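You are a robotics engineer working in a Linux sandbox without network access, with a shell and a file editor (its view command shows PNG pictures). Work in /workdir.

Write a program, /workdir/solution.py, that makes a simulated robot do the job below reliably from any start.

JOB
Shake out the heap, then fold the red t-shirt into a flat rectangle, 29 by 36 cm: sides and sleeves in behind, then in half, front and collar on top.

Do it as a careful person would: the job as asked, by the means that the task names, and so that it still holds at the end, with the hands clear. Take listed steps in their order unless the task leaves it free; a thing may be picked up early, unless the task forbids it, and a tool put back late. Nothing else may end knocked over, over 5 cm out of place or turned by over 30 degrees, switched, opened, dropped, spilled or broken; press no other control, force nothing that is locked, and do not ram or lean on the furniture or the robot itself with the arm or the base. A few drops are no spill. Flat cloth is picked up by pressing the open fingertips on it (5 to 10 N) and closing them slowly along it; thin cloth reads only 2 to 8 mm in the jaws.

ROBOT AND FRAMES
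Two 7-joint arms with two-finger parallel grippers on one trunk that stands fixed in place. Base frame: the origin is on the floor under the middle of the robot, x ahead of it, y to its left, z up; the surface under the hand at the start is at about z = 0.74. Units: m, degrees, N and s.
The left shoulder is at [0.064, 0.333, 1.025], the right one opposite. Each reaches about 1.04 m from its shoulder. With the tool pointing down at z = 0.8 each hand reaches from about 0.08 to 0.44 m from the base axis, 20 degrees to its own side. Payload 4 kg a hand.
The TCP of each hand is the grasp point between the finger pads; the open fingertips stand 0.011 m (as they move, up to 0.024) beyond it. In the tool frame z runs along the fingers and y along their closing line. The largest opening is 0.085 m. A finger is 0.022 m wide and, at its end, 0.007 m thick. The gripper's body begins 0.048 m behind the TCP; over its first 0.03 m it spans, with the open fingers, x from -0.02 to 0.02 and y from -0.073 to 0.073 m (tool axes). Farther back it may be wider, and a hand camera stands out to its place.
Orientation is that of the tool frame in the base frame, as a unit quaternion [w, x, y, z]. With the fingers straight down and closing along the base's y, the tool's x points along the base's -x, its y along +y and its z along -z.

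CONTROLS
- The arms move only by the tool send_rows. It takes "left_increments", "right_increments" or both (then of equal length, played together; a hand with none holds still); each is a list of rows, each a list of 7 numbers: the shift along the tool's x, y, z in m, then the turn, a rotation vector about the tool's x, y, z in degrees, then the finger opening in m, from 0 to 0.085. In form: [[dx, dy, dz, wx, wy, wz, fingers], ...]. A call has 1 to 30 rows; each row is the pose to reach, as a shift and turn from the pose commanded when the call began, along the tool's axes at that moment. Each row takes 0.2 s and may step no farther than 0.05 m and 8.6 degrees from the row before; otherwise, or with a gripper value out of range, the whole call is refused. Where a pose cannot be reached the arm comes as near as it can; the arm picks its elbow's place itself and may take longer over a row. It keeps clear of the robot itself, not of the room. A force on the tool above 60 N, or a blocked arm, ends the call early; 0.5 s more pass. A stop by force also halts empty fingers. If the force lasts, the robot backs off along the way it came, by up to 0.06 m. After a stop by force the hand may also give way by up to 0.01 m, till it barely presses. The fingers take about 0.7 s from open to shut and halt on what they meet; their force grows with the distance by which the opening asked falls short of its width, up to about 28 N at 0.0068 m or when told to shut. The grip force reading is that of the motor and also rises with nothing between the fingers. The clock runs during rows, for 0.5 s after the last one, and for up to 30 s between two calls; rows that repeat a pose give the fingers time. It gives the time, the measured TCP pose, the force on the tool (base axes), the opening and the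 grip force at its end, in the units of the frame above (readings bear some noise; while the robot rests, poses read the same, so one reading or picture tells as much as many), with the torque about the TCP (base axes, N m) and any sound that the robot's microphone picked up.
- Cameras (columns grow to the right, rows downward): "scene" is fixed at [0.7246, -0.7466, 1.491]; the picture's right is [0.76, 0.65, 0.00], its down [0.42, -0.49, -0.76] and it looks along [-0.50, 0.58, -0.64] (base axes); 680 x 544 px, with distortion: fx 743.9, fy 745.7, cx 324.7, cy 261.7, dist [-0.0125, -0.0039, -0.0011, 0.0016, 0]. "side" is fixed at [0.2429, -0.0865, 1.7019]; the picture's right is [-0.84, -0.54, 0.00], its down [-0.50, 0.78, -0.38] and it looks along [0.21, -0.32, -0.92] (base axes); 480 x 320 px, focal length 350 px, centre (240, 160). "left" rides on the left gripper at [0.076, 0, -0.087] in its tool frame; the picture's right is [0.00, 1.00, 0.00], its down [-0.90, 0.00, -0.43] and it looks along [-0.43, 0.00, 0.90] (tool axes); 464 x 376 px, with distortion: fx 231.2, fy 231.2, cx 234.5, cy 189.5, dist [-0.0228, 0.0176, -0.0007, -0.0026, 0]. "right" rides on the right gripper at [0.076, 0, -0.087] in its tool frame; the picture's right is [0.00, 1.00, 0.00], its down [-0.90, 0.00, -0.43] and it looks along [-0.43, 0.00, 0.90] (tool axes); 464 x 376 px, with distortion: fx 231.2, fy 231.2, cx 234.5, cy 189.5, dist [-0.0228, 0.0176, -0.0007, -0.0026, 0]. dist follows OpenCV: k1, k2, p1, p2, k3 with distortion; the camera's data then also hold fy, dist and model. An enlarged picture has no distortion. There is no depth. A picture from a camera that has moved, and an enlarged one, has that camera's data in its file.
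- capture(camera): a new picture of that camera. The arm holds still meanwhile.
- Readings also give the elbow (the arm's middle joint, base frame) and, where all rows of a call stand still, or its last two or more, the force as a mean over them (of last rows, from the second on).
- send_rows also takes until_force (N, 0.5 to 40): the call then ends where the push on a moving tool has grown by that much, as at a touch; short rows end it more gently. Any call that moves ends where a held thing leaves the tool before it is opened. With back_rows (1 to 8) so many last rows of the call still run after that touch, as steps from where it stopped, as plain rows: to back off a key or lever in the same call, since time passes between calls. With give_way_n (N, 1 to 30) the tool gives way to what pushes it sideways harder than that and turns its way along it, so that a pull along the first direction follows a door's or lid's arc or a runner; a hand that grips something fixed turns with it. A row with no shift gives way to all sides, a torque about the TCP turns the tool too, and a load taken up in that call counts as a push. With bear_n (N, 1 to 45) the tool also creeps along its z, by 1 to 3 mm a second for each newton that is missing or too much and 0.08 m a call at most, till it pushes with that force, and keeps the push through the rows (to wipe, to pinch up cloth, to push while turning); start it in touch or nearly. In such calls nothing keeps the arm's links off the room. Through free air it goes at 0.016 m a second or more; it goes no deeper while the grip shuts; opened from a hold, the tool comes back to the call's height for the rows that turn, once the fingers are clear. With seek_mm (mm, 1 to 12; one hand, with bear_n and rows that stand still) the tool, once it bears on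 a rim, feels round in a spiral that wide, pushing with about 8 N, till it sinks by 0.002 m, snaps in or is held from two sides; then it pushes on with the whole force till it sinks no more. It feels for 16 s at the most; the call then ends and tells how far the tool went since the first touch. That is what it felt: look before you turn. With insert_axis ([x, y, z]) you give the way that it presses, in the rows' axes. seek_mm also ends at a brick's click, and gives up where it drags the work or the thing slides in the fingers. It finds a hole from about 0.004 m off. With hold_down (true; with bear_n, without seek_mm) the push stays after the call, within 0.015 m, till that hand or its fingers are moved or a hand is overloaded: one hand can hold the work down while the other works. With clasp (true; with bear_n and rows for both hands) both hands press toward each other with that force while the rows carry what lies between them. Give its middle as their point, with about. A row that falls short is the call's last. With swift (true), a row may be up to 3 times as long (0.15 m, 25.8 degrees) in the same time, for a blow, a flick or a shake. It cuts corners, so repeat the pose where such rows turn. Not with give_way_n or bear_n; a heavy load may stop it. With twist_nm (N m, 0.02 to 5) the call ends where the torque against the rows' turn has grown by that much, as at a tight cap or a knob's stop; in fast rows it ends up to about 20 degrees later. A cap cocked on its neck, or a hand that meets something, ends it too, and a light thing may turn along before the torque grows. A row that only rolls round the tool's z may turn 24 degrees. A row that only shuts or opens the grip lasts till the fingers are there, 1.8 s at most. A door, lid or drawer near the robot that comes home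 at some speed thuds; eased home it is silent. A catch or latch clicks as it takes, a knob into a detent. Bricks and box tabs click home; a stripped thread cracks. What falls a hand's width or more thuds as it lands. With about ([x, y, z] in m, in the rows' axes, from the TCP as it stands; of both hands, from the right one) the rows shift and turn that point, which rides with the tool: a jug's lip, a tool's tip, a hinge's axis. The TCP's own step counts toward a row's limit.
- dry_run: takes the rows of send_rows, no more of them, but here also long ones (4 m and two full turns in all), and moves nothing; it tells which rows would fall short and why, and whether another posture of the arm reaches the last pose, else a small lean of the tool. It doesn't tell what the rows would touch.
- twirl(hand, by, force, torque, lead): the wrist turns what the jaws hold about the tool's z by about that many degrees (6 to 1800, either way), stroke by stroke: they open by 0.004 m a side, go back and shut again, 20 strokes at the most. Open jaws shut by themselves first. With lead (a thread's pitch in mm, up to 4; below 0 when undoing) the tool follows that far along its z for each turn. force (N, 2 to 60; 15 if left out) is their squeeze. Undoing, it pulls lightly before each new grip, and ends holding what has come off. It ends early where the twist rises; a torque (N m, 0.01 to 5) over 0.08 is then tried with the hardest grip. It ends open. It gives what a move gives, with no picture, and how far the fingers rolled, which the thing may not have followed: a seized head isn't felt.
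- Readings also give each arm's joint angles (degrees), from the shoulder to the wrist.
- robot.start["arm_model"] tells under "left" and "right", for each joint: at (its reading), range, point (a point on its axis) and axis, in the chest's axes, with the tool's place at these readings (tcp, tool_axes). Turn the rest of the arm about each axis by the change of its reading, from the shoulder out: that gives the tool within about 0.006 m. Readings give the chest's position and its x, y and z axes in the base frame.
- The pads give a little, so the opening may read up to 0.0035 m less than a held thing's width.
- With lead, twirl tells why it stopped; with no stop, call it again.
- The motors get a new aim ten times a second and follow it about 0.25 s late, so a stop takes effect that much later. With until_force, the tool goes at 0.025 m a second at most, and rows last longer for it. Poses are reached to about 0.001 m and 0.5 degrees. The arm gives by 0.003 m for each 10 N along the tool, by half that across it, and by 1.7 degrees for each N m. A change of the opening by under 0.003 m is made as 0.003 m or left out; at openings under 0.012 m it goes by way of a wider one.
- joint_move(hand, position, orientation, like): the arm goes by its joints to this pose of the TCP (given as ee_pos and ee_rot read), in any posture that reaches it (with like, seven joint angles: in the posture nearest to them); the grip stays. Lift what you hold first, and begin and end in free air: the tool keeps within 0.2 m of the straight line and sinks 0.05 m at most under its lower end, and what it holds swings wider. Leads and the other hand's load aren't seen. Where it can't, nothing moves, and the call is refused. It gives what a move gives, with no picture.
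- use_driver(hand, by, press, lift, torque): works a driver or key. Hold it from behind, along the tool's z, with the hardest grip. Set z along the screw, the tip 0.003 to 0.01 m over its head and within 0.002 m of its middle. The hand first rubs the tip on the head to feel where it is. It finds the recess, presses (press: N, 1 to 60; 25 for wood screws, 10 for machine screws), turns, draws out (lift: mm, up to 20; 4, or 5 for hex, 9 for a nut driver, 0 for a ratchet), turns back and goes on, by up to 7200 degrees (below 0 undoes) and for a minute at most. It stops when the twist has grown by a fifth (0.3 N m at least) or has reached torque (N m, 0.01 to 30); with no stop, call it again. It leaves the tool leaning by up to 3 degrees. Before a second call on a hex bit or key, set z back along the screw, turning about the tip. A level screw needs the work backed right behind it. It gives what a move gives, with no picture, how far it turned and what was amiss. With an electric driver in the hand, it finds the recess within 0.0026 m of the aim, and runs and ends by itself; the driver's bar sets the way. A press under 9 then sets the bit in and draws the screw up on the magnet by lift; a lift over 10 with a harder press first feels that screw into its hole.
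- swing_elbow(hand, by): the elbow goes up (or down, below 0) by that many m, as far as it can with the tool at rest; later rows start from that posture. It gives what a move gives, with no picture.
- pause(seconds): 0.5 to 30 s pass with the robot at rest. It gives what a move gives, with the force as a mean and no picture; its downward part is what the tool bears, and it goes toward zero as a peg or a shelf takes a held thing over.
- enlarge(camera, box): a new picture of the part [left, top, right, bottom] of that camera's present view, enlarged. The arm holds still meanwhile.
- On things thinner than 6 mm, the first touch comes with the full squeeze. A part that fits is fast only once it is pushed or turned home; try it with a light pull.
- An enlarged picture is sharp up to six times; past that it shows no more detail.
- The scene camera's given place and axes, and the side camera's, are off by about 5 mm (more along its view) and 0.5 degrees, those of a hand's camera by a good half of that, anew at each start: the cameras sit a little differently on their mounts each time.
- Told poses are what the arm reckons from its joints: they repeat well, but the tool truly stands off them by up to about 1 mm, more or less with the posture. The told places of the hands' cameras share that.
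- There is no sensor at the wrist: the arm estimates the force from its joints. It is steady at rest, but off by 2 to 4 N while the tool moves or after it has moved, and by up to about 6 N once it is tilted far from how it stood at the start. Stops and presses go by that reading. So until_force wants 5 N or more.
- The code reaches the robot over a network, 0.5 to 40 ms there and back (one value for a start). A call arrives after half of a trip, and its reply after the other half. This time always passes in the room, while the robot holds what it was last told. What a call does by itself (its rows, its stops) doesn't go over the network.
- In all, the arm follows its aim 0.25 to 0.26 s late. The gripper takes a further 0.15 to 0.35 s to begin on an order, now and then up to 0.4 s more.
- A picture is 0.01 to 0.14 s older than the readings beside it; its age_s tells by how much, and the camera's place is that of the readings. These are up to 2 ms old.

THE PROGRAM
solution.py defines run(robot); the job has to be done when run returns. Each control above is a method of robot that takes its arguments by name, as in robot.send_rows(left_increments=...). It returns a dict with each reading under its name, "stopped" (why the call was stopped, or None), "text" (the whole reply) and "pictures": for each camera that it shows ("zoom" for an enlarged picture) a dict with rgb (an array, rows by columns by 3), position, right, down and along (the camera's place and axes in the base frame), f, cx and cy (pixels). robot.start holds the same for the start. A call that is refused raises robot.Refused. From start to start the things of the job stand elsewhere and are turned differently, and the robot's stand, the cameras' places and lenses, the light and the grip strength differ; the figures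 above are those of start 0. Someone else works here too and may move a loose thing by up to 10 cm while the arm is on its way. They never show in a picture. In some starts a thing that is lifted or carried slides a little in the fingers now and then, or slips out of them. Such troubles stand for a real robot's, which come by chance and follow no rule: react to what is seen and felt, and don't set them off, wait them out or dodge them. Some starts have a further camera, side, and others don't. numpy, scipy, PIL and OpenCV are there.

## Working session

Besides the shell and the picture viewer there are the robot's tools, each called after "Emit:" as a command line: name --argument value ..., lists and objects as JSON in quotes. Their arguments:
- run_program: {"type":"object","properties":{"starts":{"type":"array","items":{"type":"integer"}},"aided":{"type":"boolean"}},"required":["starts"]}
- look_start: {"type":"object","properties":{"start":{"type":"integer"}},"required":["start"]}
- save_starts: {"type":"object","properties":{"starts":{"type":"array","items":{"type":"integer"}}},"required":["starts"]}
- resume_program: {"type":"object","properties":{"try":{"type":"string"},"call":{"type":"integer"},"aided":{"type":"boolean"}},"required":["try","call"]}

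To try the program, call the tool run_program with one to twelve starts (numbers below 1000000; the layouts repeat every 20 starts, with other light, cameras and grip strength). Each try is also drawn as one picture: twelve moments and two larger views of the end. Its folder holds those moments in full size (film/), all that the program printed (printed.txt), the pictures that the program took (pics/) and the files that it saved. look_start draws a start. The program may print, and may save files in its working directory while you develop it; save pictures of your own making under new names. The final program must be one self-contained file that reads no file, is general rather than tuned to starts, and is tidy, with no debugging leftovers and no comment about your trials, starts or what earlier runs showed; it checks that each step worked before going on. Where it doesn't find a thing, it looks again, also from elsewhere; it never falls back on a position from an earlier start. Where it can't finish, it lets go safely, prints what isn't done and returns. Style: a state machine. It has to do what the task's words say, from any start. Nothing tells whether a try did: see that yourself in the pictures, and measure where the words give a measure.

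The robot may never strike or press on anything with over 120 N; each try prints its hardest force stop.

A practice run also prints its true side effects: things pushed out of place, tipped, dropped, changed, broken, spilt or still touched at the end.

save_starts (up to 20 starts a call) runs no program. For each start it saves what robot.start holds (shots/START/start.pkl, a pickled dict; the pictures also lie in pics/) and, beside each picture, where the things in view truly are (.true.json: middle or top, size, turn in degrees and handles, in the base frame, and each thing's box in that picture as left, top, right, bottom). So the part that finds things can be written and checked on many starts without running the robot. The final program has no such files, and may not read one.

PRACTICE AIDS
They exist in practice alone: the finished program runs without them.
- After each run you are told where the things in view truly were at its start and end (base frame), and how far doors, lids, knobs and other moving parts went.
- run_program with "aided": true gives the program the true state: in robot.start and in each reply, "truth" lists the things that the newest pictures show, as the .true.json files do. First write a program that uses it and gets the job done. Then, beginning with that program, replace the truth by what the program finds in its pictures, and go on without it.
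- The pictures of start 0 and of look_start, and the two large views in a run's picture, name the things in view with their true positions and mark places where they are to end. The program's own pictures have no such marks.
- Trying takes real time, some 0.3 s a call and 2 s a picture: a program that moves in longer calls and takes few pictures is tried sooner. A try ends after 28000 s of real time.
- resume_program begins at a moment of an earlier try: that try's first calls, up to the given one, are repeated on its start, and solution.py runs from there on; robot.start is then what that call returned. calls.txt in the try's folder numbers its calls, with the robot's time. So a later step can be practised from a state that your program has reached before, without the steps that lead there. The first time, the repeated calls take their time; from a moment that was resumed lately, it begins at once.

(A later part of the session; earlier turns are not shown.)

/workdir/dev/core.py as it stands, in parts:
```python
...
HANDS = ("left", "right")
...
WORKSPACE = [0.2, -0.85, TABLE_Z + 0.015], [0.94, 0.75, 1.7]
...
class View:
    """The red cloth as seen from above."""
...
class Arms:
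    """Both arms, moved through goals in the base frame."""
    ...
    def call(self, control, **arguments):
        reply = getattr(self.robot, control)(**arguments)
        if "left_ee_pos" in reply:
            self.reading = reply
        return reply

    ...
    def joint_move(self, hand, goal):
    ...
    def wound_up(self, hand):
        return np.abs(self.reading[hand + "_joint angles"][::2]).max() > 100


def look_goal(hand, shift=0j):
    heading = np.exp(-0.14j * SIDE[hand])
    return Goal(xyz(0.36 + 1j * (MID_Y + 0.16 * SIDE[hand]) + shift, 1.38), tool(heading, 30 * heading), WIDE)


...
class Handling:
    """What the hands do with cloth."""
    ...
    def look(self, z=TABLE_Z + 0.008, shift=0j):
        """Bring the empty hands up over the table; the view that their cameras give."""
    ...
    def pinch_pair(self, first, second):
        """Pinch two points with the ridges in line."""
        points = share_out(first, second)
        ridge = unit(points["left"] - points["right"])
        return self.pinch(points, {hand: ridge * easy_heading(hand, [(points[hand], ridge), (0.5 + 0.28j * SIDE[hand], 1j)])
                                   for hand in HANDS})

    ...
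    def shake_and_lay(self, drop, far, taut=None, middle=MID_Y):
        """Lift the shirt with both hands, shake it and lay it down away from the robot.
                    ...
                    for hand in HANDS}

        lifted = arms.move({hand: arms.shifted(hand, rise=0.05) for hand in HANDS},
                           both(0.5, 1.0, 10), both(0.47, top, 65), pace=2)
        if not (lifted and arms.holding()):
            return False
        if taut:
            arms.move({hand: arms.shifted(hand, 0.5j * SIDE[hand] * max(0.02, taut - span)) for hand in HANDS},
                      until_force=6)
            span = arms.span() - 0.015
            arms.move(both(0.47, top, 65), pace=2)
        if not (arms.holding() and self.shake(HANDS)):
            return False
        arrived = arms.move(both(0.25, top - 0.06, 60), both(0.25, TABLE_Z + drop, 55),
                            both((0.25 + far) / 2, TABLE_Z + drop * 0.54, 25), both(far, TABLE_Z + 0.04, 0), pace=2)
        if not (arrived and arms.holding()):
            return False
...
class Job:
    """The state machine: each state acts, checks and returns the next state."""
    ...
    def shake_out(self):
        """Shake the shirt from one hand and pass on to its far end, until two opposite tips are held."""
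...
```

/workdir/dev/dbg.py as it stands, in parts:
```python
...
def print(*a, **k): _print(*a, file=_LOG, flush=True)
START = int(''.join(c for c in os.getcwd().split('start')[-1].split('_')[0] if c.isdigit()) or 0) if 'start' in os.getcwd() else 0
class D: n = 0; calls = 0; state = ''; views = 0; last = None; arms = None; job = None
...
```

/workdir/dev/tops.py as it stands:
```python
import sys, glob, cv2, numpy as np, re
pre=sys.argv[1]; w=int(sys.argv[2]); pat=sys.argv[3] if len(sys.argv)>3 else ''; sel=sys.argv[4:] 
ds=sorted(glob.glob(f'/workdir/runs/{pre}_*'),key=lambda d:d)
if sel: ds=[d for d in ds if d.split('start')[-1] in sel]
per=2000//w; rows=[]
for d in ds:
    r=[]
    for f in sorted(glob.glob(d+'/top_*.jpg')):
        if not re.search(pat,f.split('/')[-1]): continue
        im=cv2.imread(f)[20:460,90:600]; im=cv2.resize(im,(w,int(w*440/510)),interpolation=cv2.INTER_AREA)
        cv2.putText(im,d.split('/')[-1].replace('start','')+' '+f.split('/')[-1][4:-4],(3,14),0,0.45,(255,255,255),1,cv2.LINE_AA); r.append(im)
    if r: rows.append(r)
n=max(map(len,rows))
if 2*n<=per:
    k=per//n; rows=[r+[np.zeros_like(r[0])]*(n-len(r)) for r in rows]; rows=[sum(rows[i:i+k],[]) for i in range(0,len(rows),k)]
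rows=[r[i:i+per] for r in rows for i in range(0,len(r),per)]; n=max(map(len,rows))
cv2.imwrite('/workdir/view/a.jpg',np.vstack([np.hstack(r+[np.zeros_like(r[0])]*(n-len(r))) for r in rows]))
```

```bash
cd /workdir; cat > dev/sum.sh <<'E'
#!/bin/bash
for d in /workdir/runs/$1_*; do echo "== $(basename $d)"; awk '/^STATE/{printf "%s%s", (n++?" > ":""), $2} /^#/{t=$5; c=$1; w=$2} /VIEW/&&!/area 0.0|area 0.1[0-3]/{printf " [v%s a%s c%s %s%s]", $2,$6,$(NF-6),($(NF-2)=="True"?"F":""),($NF=="True"?"H":"")} /left the tool/{printf " !SLIP(%s %s %s)", c,w,$6} /limit at|blocked/{printf " !FORCE(%s %s)",c,w} /TEXT.*short/{printf " !short(%s %s)",c,w} /REFUSED/{printf " !REFUSED"} END{print "",t}' $d/log.txt | sed 's/shake_out/rope/g; s/lay_by_//g; s/survey/sv/g'; done
E
chmod +x dev/sum.sh; dev/sum.sh 010; python3 dev/tops.py 010 333 'survey|fold|side|inspect' 6 7 8; cp view/a.jpg view/b.jpg; python3 dev/tops.py 010 333 'survey|fold|side|inspect' 9 10 11
```

```text
== 010_start10
begin > sv > pick_up > rope > rope !SLIP(#16 shake_and_trail/s12 (right) > recover > sv > pick_up > rope > rope > rope > rope > tips !short(#58 shake_and_lay/s12) !short(#59 shake_and_lay/s10) > sv > pick_up > rope > rope > rope > rope > tips !short(#103 shake_and_lay/s12) !short(#104 shake_and_lay/s10) > sv [v13 a0.177 c4.1 ] t310.3
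== 010_start11
begin > sv > pick_up > start_afresh > sv > pick_up > rope > rope > rope > tips > sv [v6 a0.223 c1.0 F] > shoulders > side [v7 a0.259 c4.5 ] > sv [v8 a0.259 c4.5 ] > pick_up > rope > rope > tips !short(#81 shake_and_lay/s12) !short(#82 shake_and_lay/s10) > sv [v11 a0.188 c1.5 F] > shoulders > side [v12 a0.261 c4.8 ] t300.9
== 010_start6
begin > sv > pick_up > rope > rope [v3 a0.148 c5.1 ] > tips > sv [v4 a0.218 c4.1 ] > pick_up > rope > tips > sv [v6 a0.207 c4.1 F] > pick_up > rope > tips > sv [v8 a0.218 c1.4 ] > shoulders > side [v9 a0.262 c4.0 F] > sv [v10 a0.310 c5.4 H] > pick_up > rope > tips !short(#103 shake_and_lay/s12) !short(#104 shake_and_lay/s10) > sv [v12 a0.195 c4.5 ] t311.5
== 010_start7
begin > sv > pick_up > rope > rope > tips > sv [v4 a0.216 c1.6 ] > shoulders > side [v5 a0.275 c3.8 F] !short(#48 shake_and_lay/s14) !short(#49 shake_and_lay/s12) > sv [v6 a0.285 c3.9 H] > turn_over > sv [v7 a0.297 c1.3 FH] > fold_first_side > fold_second_side [v8 a0.258 c4.2 H] > fold_in_half [v9 a0.168 c5.9 ] > start_afresh > sv [v10 a0.170 c5.8 ] > pick_up > rope > tips > sv [v12 a0.146 c4.9 ] > pick_up > rope > tips t318.3
== 010_start8
begin > sv > pick_up > rope > rope [v3 a0.141 c5.3 ] > tips > sv [v4 a0.210 c2.0 ] > shoulders > side [v5 a0.261 c4.8 F] > sv [v6 a0.288 c4.9 H] > pick_up > rope !SLIP(#56 shake_and_trail/s12 (left) > recover > sv > pick_up > rope > rope > tips > sv [v10 a0.168 c5.5 ] > pick_up > rope > tips > sv [v12 a0.209 c4.9 ] > pick_up > rope t315.8
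== 010_start9
begin > sv > pick_up > rope > rope > tips > sv [v4 a0.213 c4.2 ] > pick_up > rope > tips > sv [v6 a0.211 c1.5 F] > shoulders > side [v7 a0.253 c4.9 ] > sv [v8 a0.253 c4.9 ] > pick_up > rope > rope > tips !SLIP(#80 shake_and_lay/s2 (right) > recover > rope > rope > rope > rope t316.7
```

View /workdir/view/b.jpg

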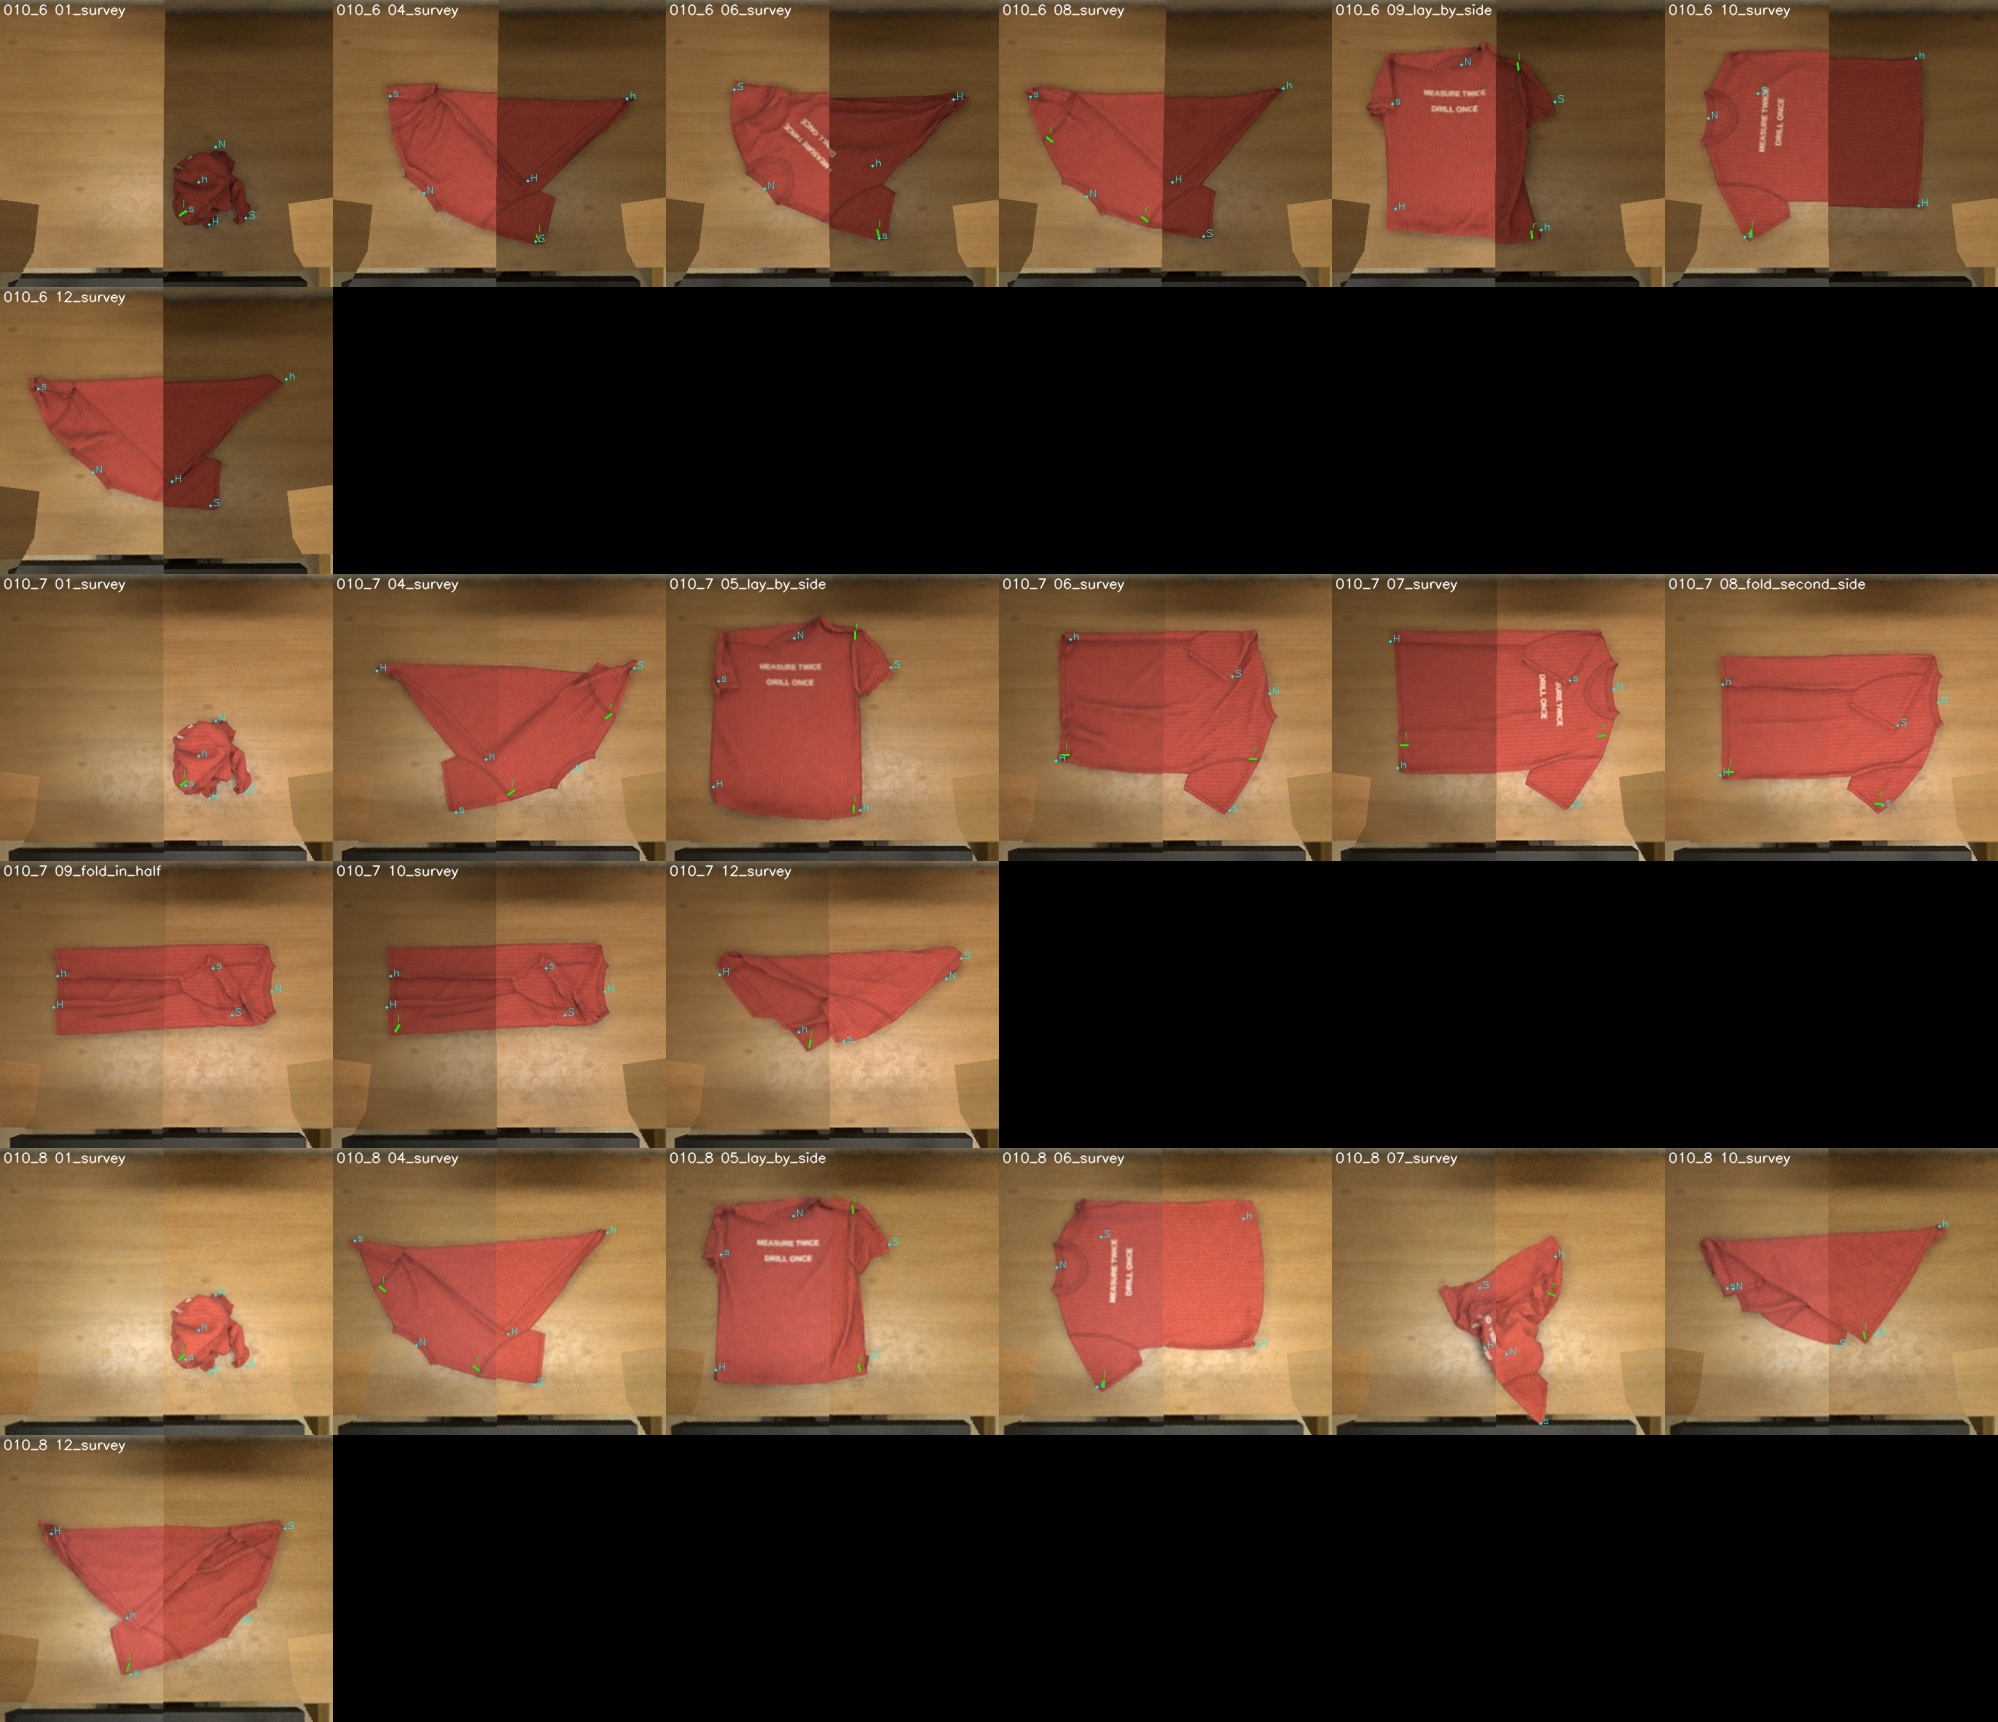

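View /workdir/view/a.jpg

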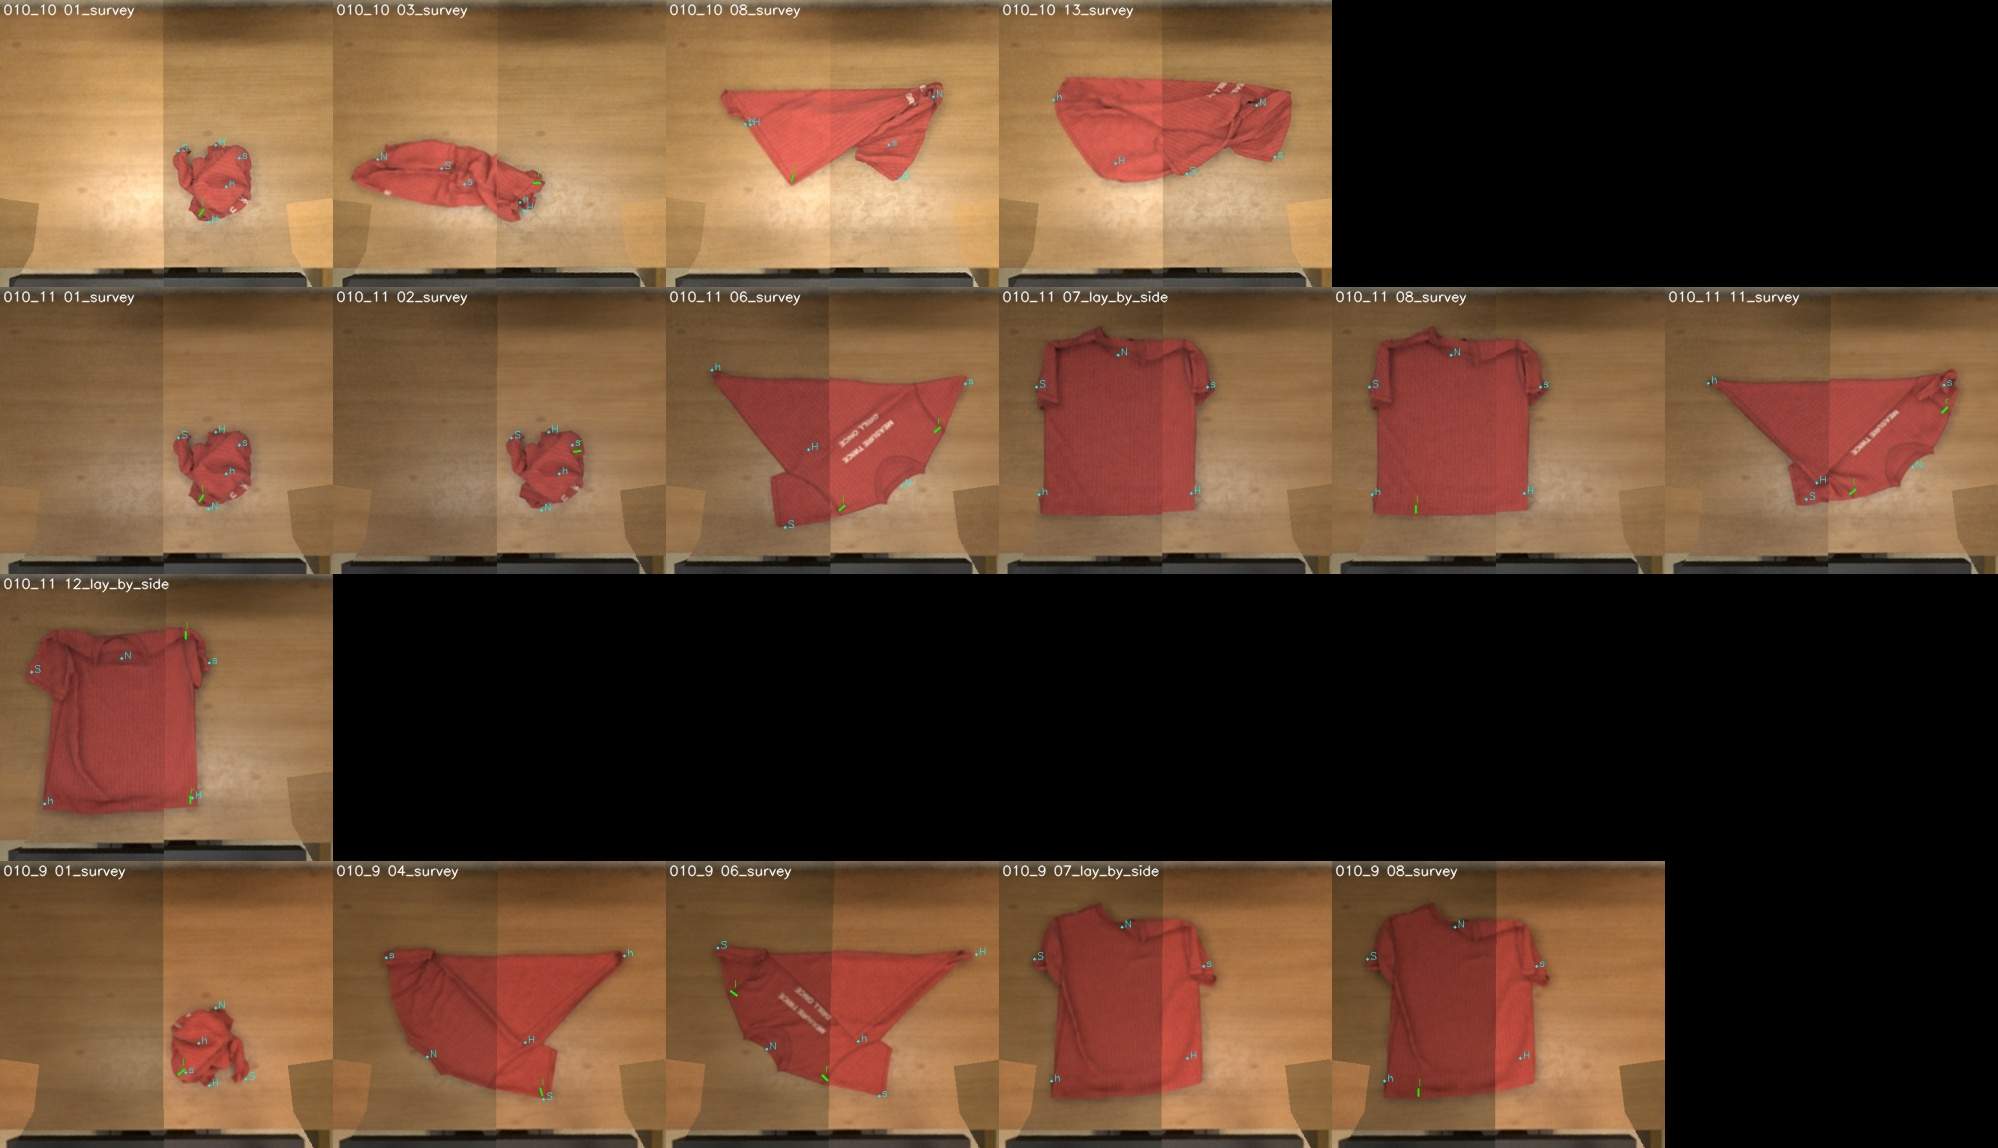

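```bash
cd /workdir; grep -h -A1 STRIP runs/010_start7/log.txt | cut -c1-200; sed -n '/STATE fold_second_side/,/STATE start_afresh/p' runs/010_start7/log.txt | cut -c1-210;  grep -h -B1 "TEXT" runs/010_*/log.txt | cut -c1-190 | head -24; python3 - <<'E'
import glob,cv2,numpy as np
fs=sorted(glob.glob('runs/010_*/top_*shake_out.jpg')); ims=[]
for f in fs:
    im=cv2.imread(f)[200:390,90:660]; im=cv2.resize(im,(400,133),interpolation=cv2.INTER_AREA); cv2.putText(im,f.split('start')[1][:9].replace('/top_',' '),(2,12),0,0.45,(255,255,255),1); ims.append(im)
while len(ims)%5: ims.append(ims[0]*0)
cv2.imwrite('view/a.jpg',np.vstack([np.hstack(ims[i:i+5]) for i in range(0,len(ims),5)]))
E
```

```text
   STRIP wav 1.4 len 0.679 widths [0.408 0.471 0.468 0.412 0.373 0.372 0.372 0.369 0.37 ]
#82 pinch/s9 3.6s r6 t216.0 |l [0.412 0.286 0.77 ] F[-1,-1,-2] o45.1 q[5,35,-3,123,5,23,77] |r [ 0.314 -0.177  0.771] F[0,0,0] o44.8 q[21,32,-14,134,26,17,34]
--
   STRIP wav 1.2 len 0.675 widths [0.252 0.25  0.251 0.251 0.254 0.256 0.26  0.261 0.261]
STATE start_afresh
STATE fold_second_side
#79 look/s9 3.7s r5 t212.4 |l [0.36  0.139 1.381] F[-2,-2,-2] o85.1 q[26,-2,-21,51,19,105,-30] |r [ 0.362 -0.181  1.382] F[0,0,0] o84.7 q[-24,-8,-45,54,1,103,-14]
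   TRUTH [[0.404, 0.313, 0.742], [0.682, 0.305, 0.747], [0.556, -0.233, 0.751], [0.312, -0.186, 0.741]] neck [0.626, -0.357, 0.742] open 0.74 top 0.771
   VIEW 8 call 81 area 0.258 rect [0.484 0.679] fill 0.78 collar 4.2 up -89 face False hem True
   STRIP wav 1.4 len 0.679 widths [0.408 0.471 0.468 0.412 0.373 0.372 0.372 0.369 0.37 ]
#82 pinch/s9 3.6s r6 t216.0 |l [0.412 0.286 0.77 ] F[-1,-1,-2] o45.1 q[5,35,-3,123,5,23,77] |r [ 0.314 -0.177  0.771] F[0,0,0] o44.8 q[21,32,-14,134,26,17,34]
#83 pinch/s4 3.3s r37 t219.3 |l [0.414 0.286 0.766] F[3,-2,4] o3.7 q[6,35,-2,124,5,21,76] |r [ 0.316 -0.176  0.767] F[-1,0,6] o5.9 q[22,33,-12,134,27,16,33]
#84 carry_over/s16 3.7s r38 t223.0 |l [0.553 0.288 0.778] F[0,-1,1] o3.7 q[2,44,-5,95,5,41,80] |r [ 0.675 -0.166  0.779] F[-1,-1,0] o5.2 q[6,61,-21,59,21,63,65]
#85 release/s1 1.2s r9 t224.2 |l [0.553 0.288 0.778] F[0,-1,0] o34.8 q[2,44,-5,95,5,41,80] |r [ 0.675 -0.166  0.778] F[0,-1,-1] o35.2 q[6,61,-21,59,21,63,65]
#86 release/s4 1.3s r14 t225.5 |l [0.601 0.288 0.838] F[1,-2,-2] o34.8 q[2,43,-4,83,4,54,82] |r [ 0.723 -0.166  0.838] F[0,0,-2] o35.2 q[8,65,-21,38,19,80,71]
STATE fold_in_half
#87 look/s9 3.3s r5 t228.8 |l [0.362 0.141 1.38 ] F[-1,-1,-2] o85.1 q[22,-2,-23,52,18,105,-30] |r [ 0.358 -0.178  1.378] F[0,0,-1] o85.1 q[-22,-9,-43,55,1,102,-14]
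   TRUTH [[0.572, 0.315, 0.752], [0.668, 0.304, 0.747], [0.549, -0.23, 0.75], [0.692, -0.173, 0.756]] neck [0.62, -0.353, 0.742] open 0.5 top 0.783
   VIEW 9 call 89 area 0.168 rect [0.264 0.675] fill 0.95 collar 5.9 up -98 face False hem False
   STRIP wav 1.2 len 0.675 widths [0.252 0.25  0.251 0.251 0.254 0.256 0.26  0.261 0.261]
STATE start_afresh
#58 shake_and_lay/s12 4.2s r32 t162.1 |l [0.324 0.306 1.3  ] F[1,-3,2] o3.6 q[-6,-45,-4,112,-5,51,92] |r [ 0.384 -0.347  1.316] F[1,4,-2] o3.3 q[78,42,175,110,-71,106,-17]
   TEXT right hand out of reach, approached as far as the arm can: row 2 (row 2: joint 3 at its end (1 is at the shoulder); short by 0.063 m and 2.0 degrees)
#59 shake_and_lay/s10 1.0s r8 t163.1 |l [0.286 0.307 1.261] F[1,-4,3] o3.6 q[-6,-50,-4,116,-6,56,93] |r [ 0.383 -0.348  1.314] F[1,5,-1] o3.3 q[73,43,175,110,-72,110,-15]
   TEXT right hand out of reach, approached as far as the arm can: row 1 (row 1: joint 3 at its end (1 is at the shoulder); short by 0.08 m and 5.0 degrees)
--
#103 shake_and_lay/s12 1.5s r7 t291.6 |l [0.323 0.378 1.3  ] F[1,-3,2] o2.7 q[1,-45,10,112,-2,51,-80] |r [ 0.339 -0.421  1.304] F[3,5,-2] o2.7 q[61,33,176,110,-68,118,0]
   TEXT right hand out of reach, approached as far as the arm can: row 2 (row 2: joint 3, 6 at its end (1 is at the shoulder); short by 0.017 m and 0.0 degrees)
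#104 shake_and_lay/s10 0.7s r3 t292.3 |l [0.286 0.379 1.26 ] F[2,-4,1] o2.7 q[0,-50,10,116,-2,56,-79] |r [ 0.338 -0.421  1.302] F[2,6,-2] o2.7 q[61,33,175,110,-67,118,0]
   TEXT right hand out of reach, approached as far as the arm can: row 1 (row 1: joint 3, 6 at its end (1 is at the shoulder); short by 0.059 m and 4.0 degrees)
--
#81 shake_and_lay/s12 1.8s r16 t226.1 |l [0.323 0.357 1.3  ] F[5,0,0] o3.2 q[-19,-44,6,112,-23,54,119] |r [ 0.355 -0.398  1.308] F[2,1,-2] o3.2 q[62,36,175,110,-70,118,-5]
   TEXT right hand out of reach, approached as far as the arm can: row 2 (row 2: joint 3, 6 at its end (1 is at the shoulder); short by 0.032 m and 1.0 degrees)
#82 shake_and_lay/s10 0.9s r8 t227.0 |l [0.286 0.357 1.261] F[3,0,0] o3.2 q[-20,-48,8,116,-20,60,119] |r [ 0.353 -0.399  1.306] F[1,2,-3] o3.2 q[62,36,175,111,-70,117,-4]
   TEXT right hand out of reach, approached as far as the arm can: row 1 (row 1: joint 3, 6 at its end (1 is at the shoulder); short by 0.066 m and 4.0 degrees)
--
#103 shake_and_lay/s12 2.0s r19 t292.3 |l [0.37  0.372 1.313] F[-1,-4,-1] o4.0 q[64,40,175,110,-72,117,-9] |r [ 0.323 -0.412  1.3  ] F[-2,2,0] o2.4 q[-12,-42,16,111,-19,54,123]
   TEXT left hand out of reach, approached as far as the arm can: row 2 (row 2: joint 3, 6 at its end (1 is at the shoulder); short by 0.048 m and 1.0 degrees)
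#104 shake_and_lay/s10 0.8s r8 t293.1 |l [0.369 0.372 1.311] F[0,-6,0] o4.0 q[64,40,176,111,-72,117,-9] |r [ 0.286 -0.412  1.261] F[-3,4,0] o2.4 q[-13,-46,18,115,-17,59,124]
   TEXT left hand out of reach, approached as far as the arm can: row 1 (row 1: joint 3, 6 at its end (1 is at the shoulder); short by 0.074 m and 4.0 degrees)
--
#48 shake_and_lay/s14 1.6s r16 t129.9 |l [0.305 0.264 1.394] F[0,-5,-2] o4.8 q[-67,29,-175,91,73,117,19] |r [ 0.251 -0.303  1.38 ] F[-1,1,0] o4.1 q[50,-39,-14,92,43,92,-139]
   TEXT left hand out of reach, approached as far as the arm can: row 3 (row 3: joint 3, 6 at its end (1 is at the shoulder); short by 0.056 m and 1.0 degrees)
#49 shake_and_lay/s12 0.8s r6 t130.7 |l [0.304 0.263 1.39 ] F[-2,-4,-2] o4.8 q[-67,29,-175,91,73,117,18] |r [ 0.25  -0.303  1.35 ] F[-1,3,1] o4.1 q[52,-40,-13,96,41,92,-141]
   TEXT left hand out of reach, approached as far as the arm can: row 1 (row 1: joint 3, 6 at its end (1 is at the shoulder); short by 0.042 m and 3.0 degrees)
```

View /workdir/view/a.jpg

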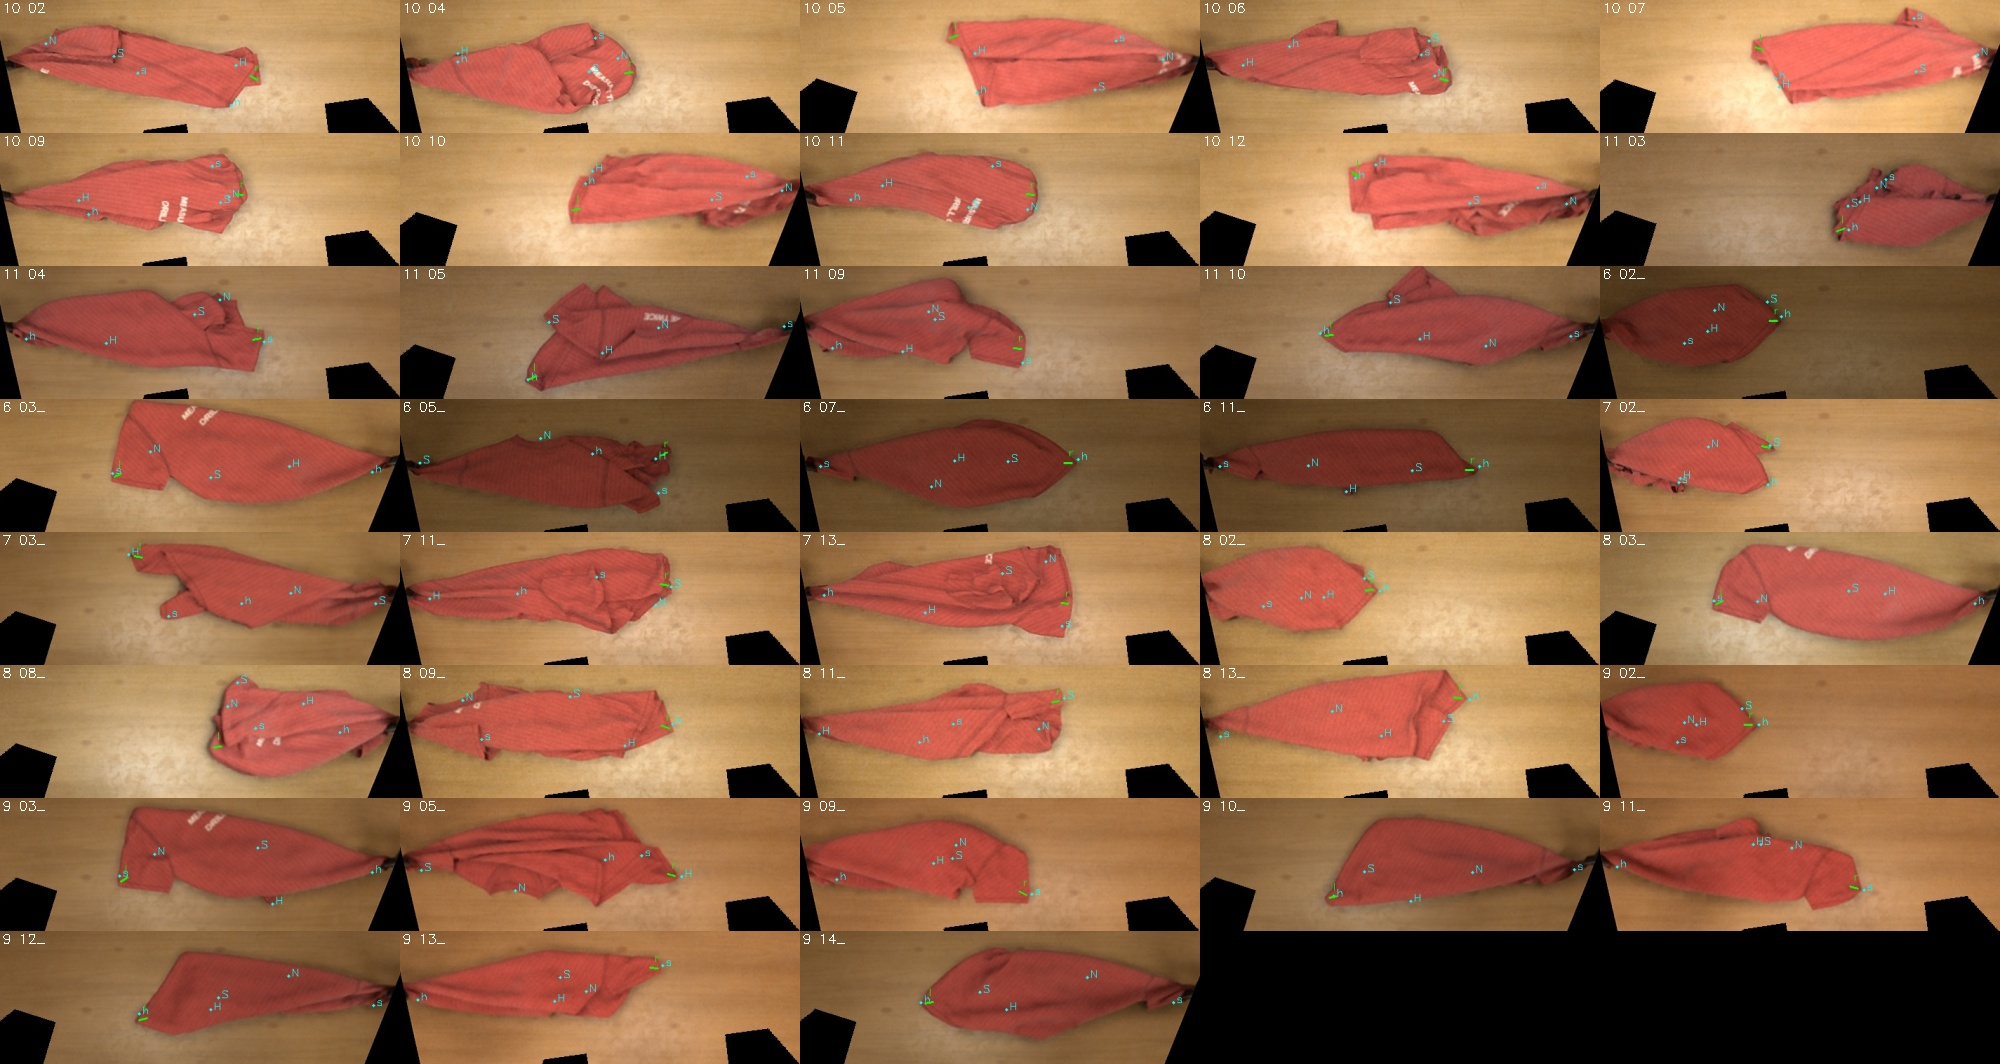

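```bash
cd /workdir; cat > dev/x3.py <<'E'
def run(robot):
    job = Job(robot); D.job = job; arms = job.arms
    WORKSPACE[0][2] = 0.93
    for h in HANDS: arms.joint_move(h, look_goal(h))
    Arms.holding = lambda self, hands=HANDS: True
    Handling.release = lambda self, *a, **k: None
    Handling.shake = lambda self, *a, **k: True
    Arms.picture = lambda self, c: None
    View.__init__ = lambda self, *a: None
    m = Arms.move
    def mv(self, *legs, **o):
        if 'bear_n' in o or 'until_force' in o: return True
        if sys._getframe(1).f_code.co_name == 'shake_and_lay' and len(legs) == 3 and START != 2:
            m(self, *legs[:2], **o)
            for h in HANDS:
                t = self.reading['t']; r = self.call('swing_elbow', hand=h, by=0.3)
                print('   swing', h, round(self.reading['t'] - t, 1), np.round(self.reading[h + '_joint angles']), r['stopped'], r['text'][:100].replace('\n', ' '))
            return m(self, legs[2], **o)
        return m(self, *legs, **o)
    Arms.move = mv
    for a, b, drop in ((0.47 + 0.43j, 0.47 - 0.25j, 0.48), (0.47 + 0.08j, 0.47 - 0.6j, 0.48), (0.8 - 0.08j, 0.27 - 0.09j, 0.58), (0.38 - 0.08j, 0.62 - 0.4j, 0.58), (0.42 + 0.28j, 0.42 - 0.3j, 0.58)):
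        print('CASE', a, b)
        job.hands.pinch_pair(a, b)
        job.hands.shake_and_lay(drop, 0.6)
        job.hands.look()
E
cat dev/core.py dev/dbg.py dev/x3.py > solution.py
```

```text
(no output)
```

Emit:
run_program --starts '[2,3]' --aided true

```text
start 2: the program ran to its end; ended at 99 s after 27 calls; force stops 0; side effects: none; picture: runs/011_start2/film.png
truly, at the start (base frame, m): red work t-shirt middle [0.445, -0.15, 0.782], its own corners (two of the hem, then the upper outer ends) [[0.333, -0.159, 0.743], [0.462, -0.127, 0.741], [0.352, -0.274, 0.741], [0.373, -0.088, 0.741]], the middle of its top edge [0.57, -0.181, 0.743], 13% lying open
truly, at the end (base frame, m): red work t-shirt middle [0.445, -0.15, 0.782], its own corners (two of the hem, then the upper outer ends) [[0.333, -0.159, 0.743], [0.462, -0.127, 0.741], [0.352, -0.274, 0.741], [0.373, -0.088, 0.741]], the middle of its top edge [0.57, -0.181, 0.743], 13% lying open

start 3: the program ran to its end; ended at 109 s after 42 calls; force stops 0; side effects: none; picture: runs/011_start3/film.png
truly, at the start (base frame, m): red work t-shirt middle [0.454, -0.166, 0.79], its own corners (two of the hem, then the upper outer ends) [[0.363, -0.124, 0.742], [0.395, -0.145, 0.742], [0.36, -0.253, 0.76], [0.372, -0.211, 0.743]], the middle of its top edge [0.511, -0.164, 0.829], 11% lying open
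truly, at the end (base frame, m): red work t-shirt middle [0.454, -0.166, 0.79], its own corners (two of the hem, then the upper outer ends) [[0.363, -0.124, 0.742], [0.395, -0.145, 0.742], [0.36, -0.253, 0.76], [0.372, -0.211, 0.743]], the middle of its top edge [0.511, -0.164, 0.829], 11% lying open
```

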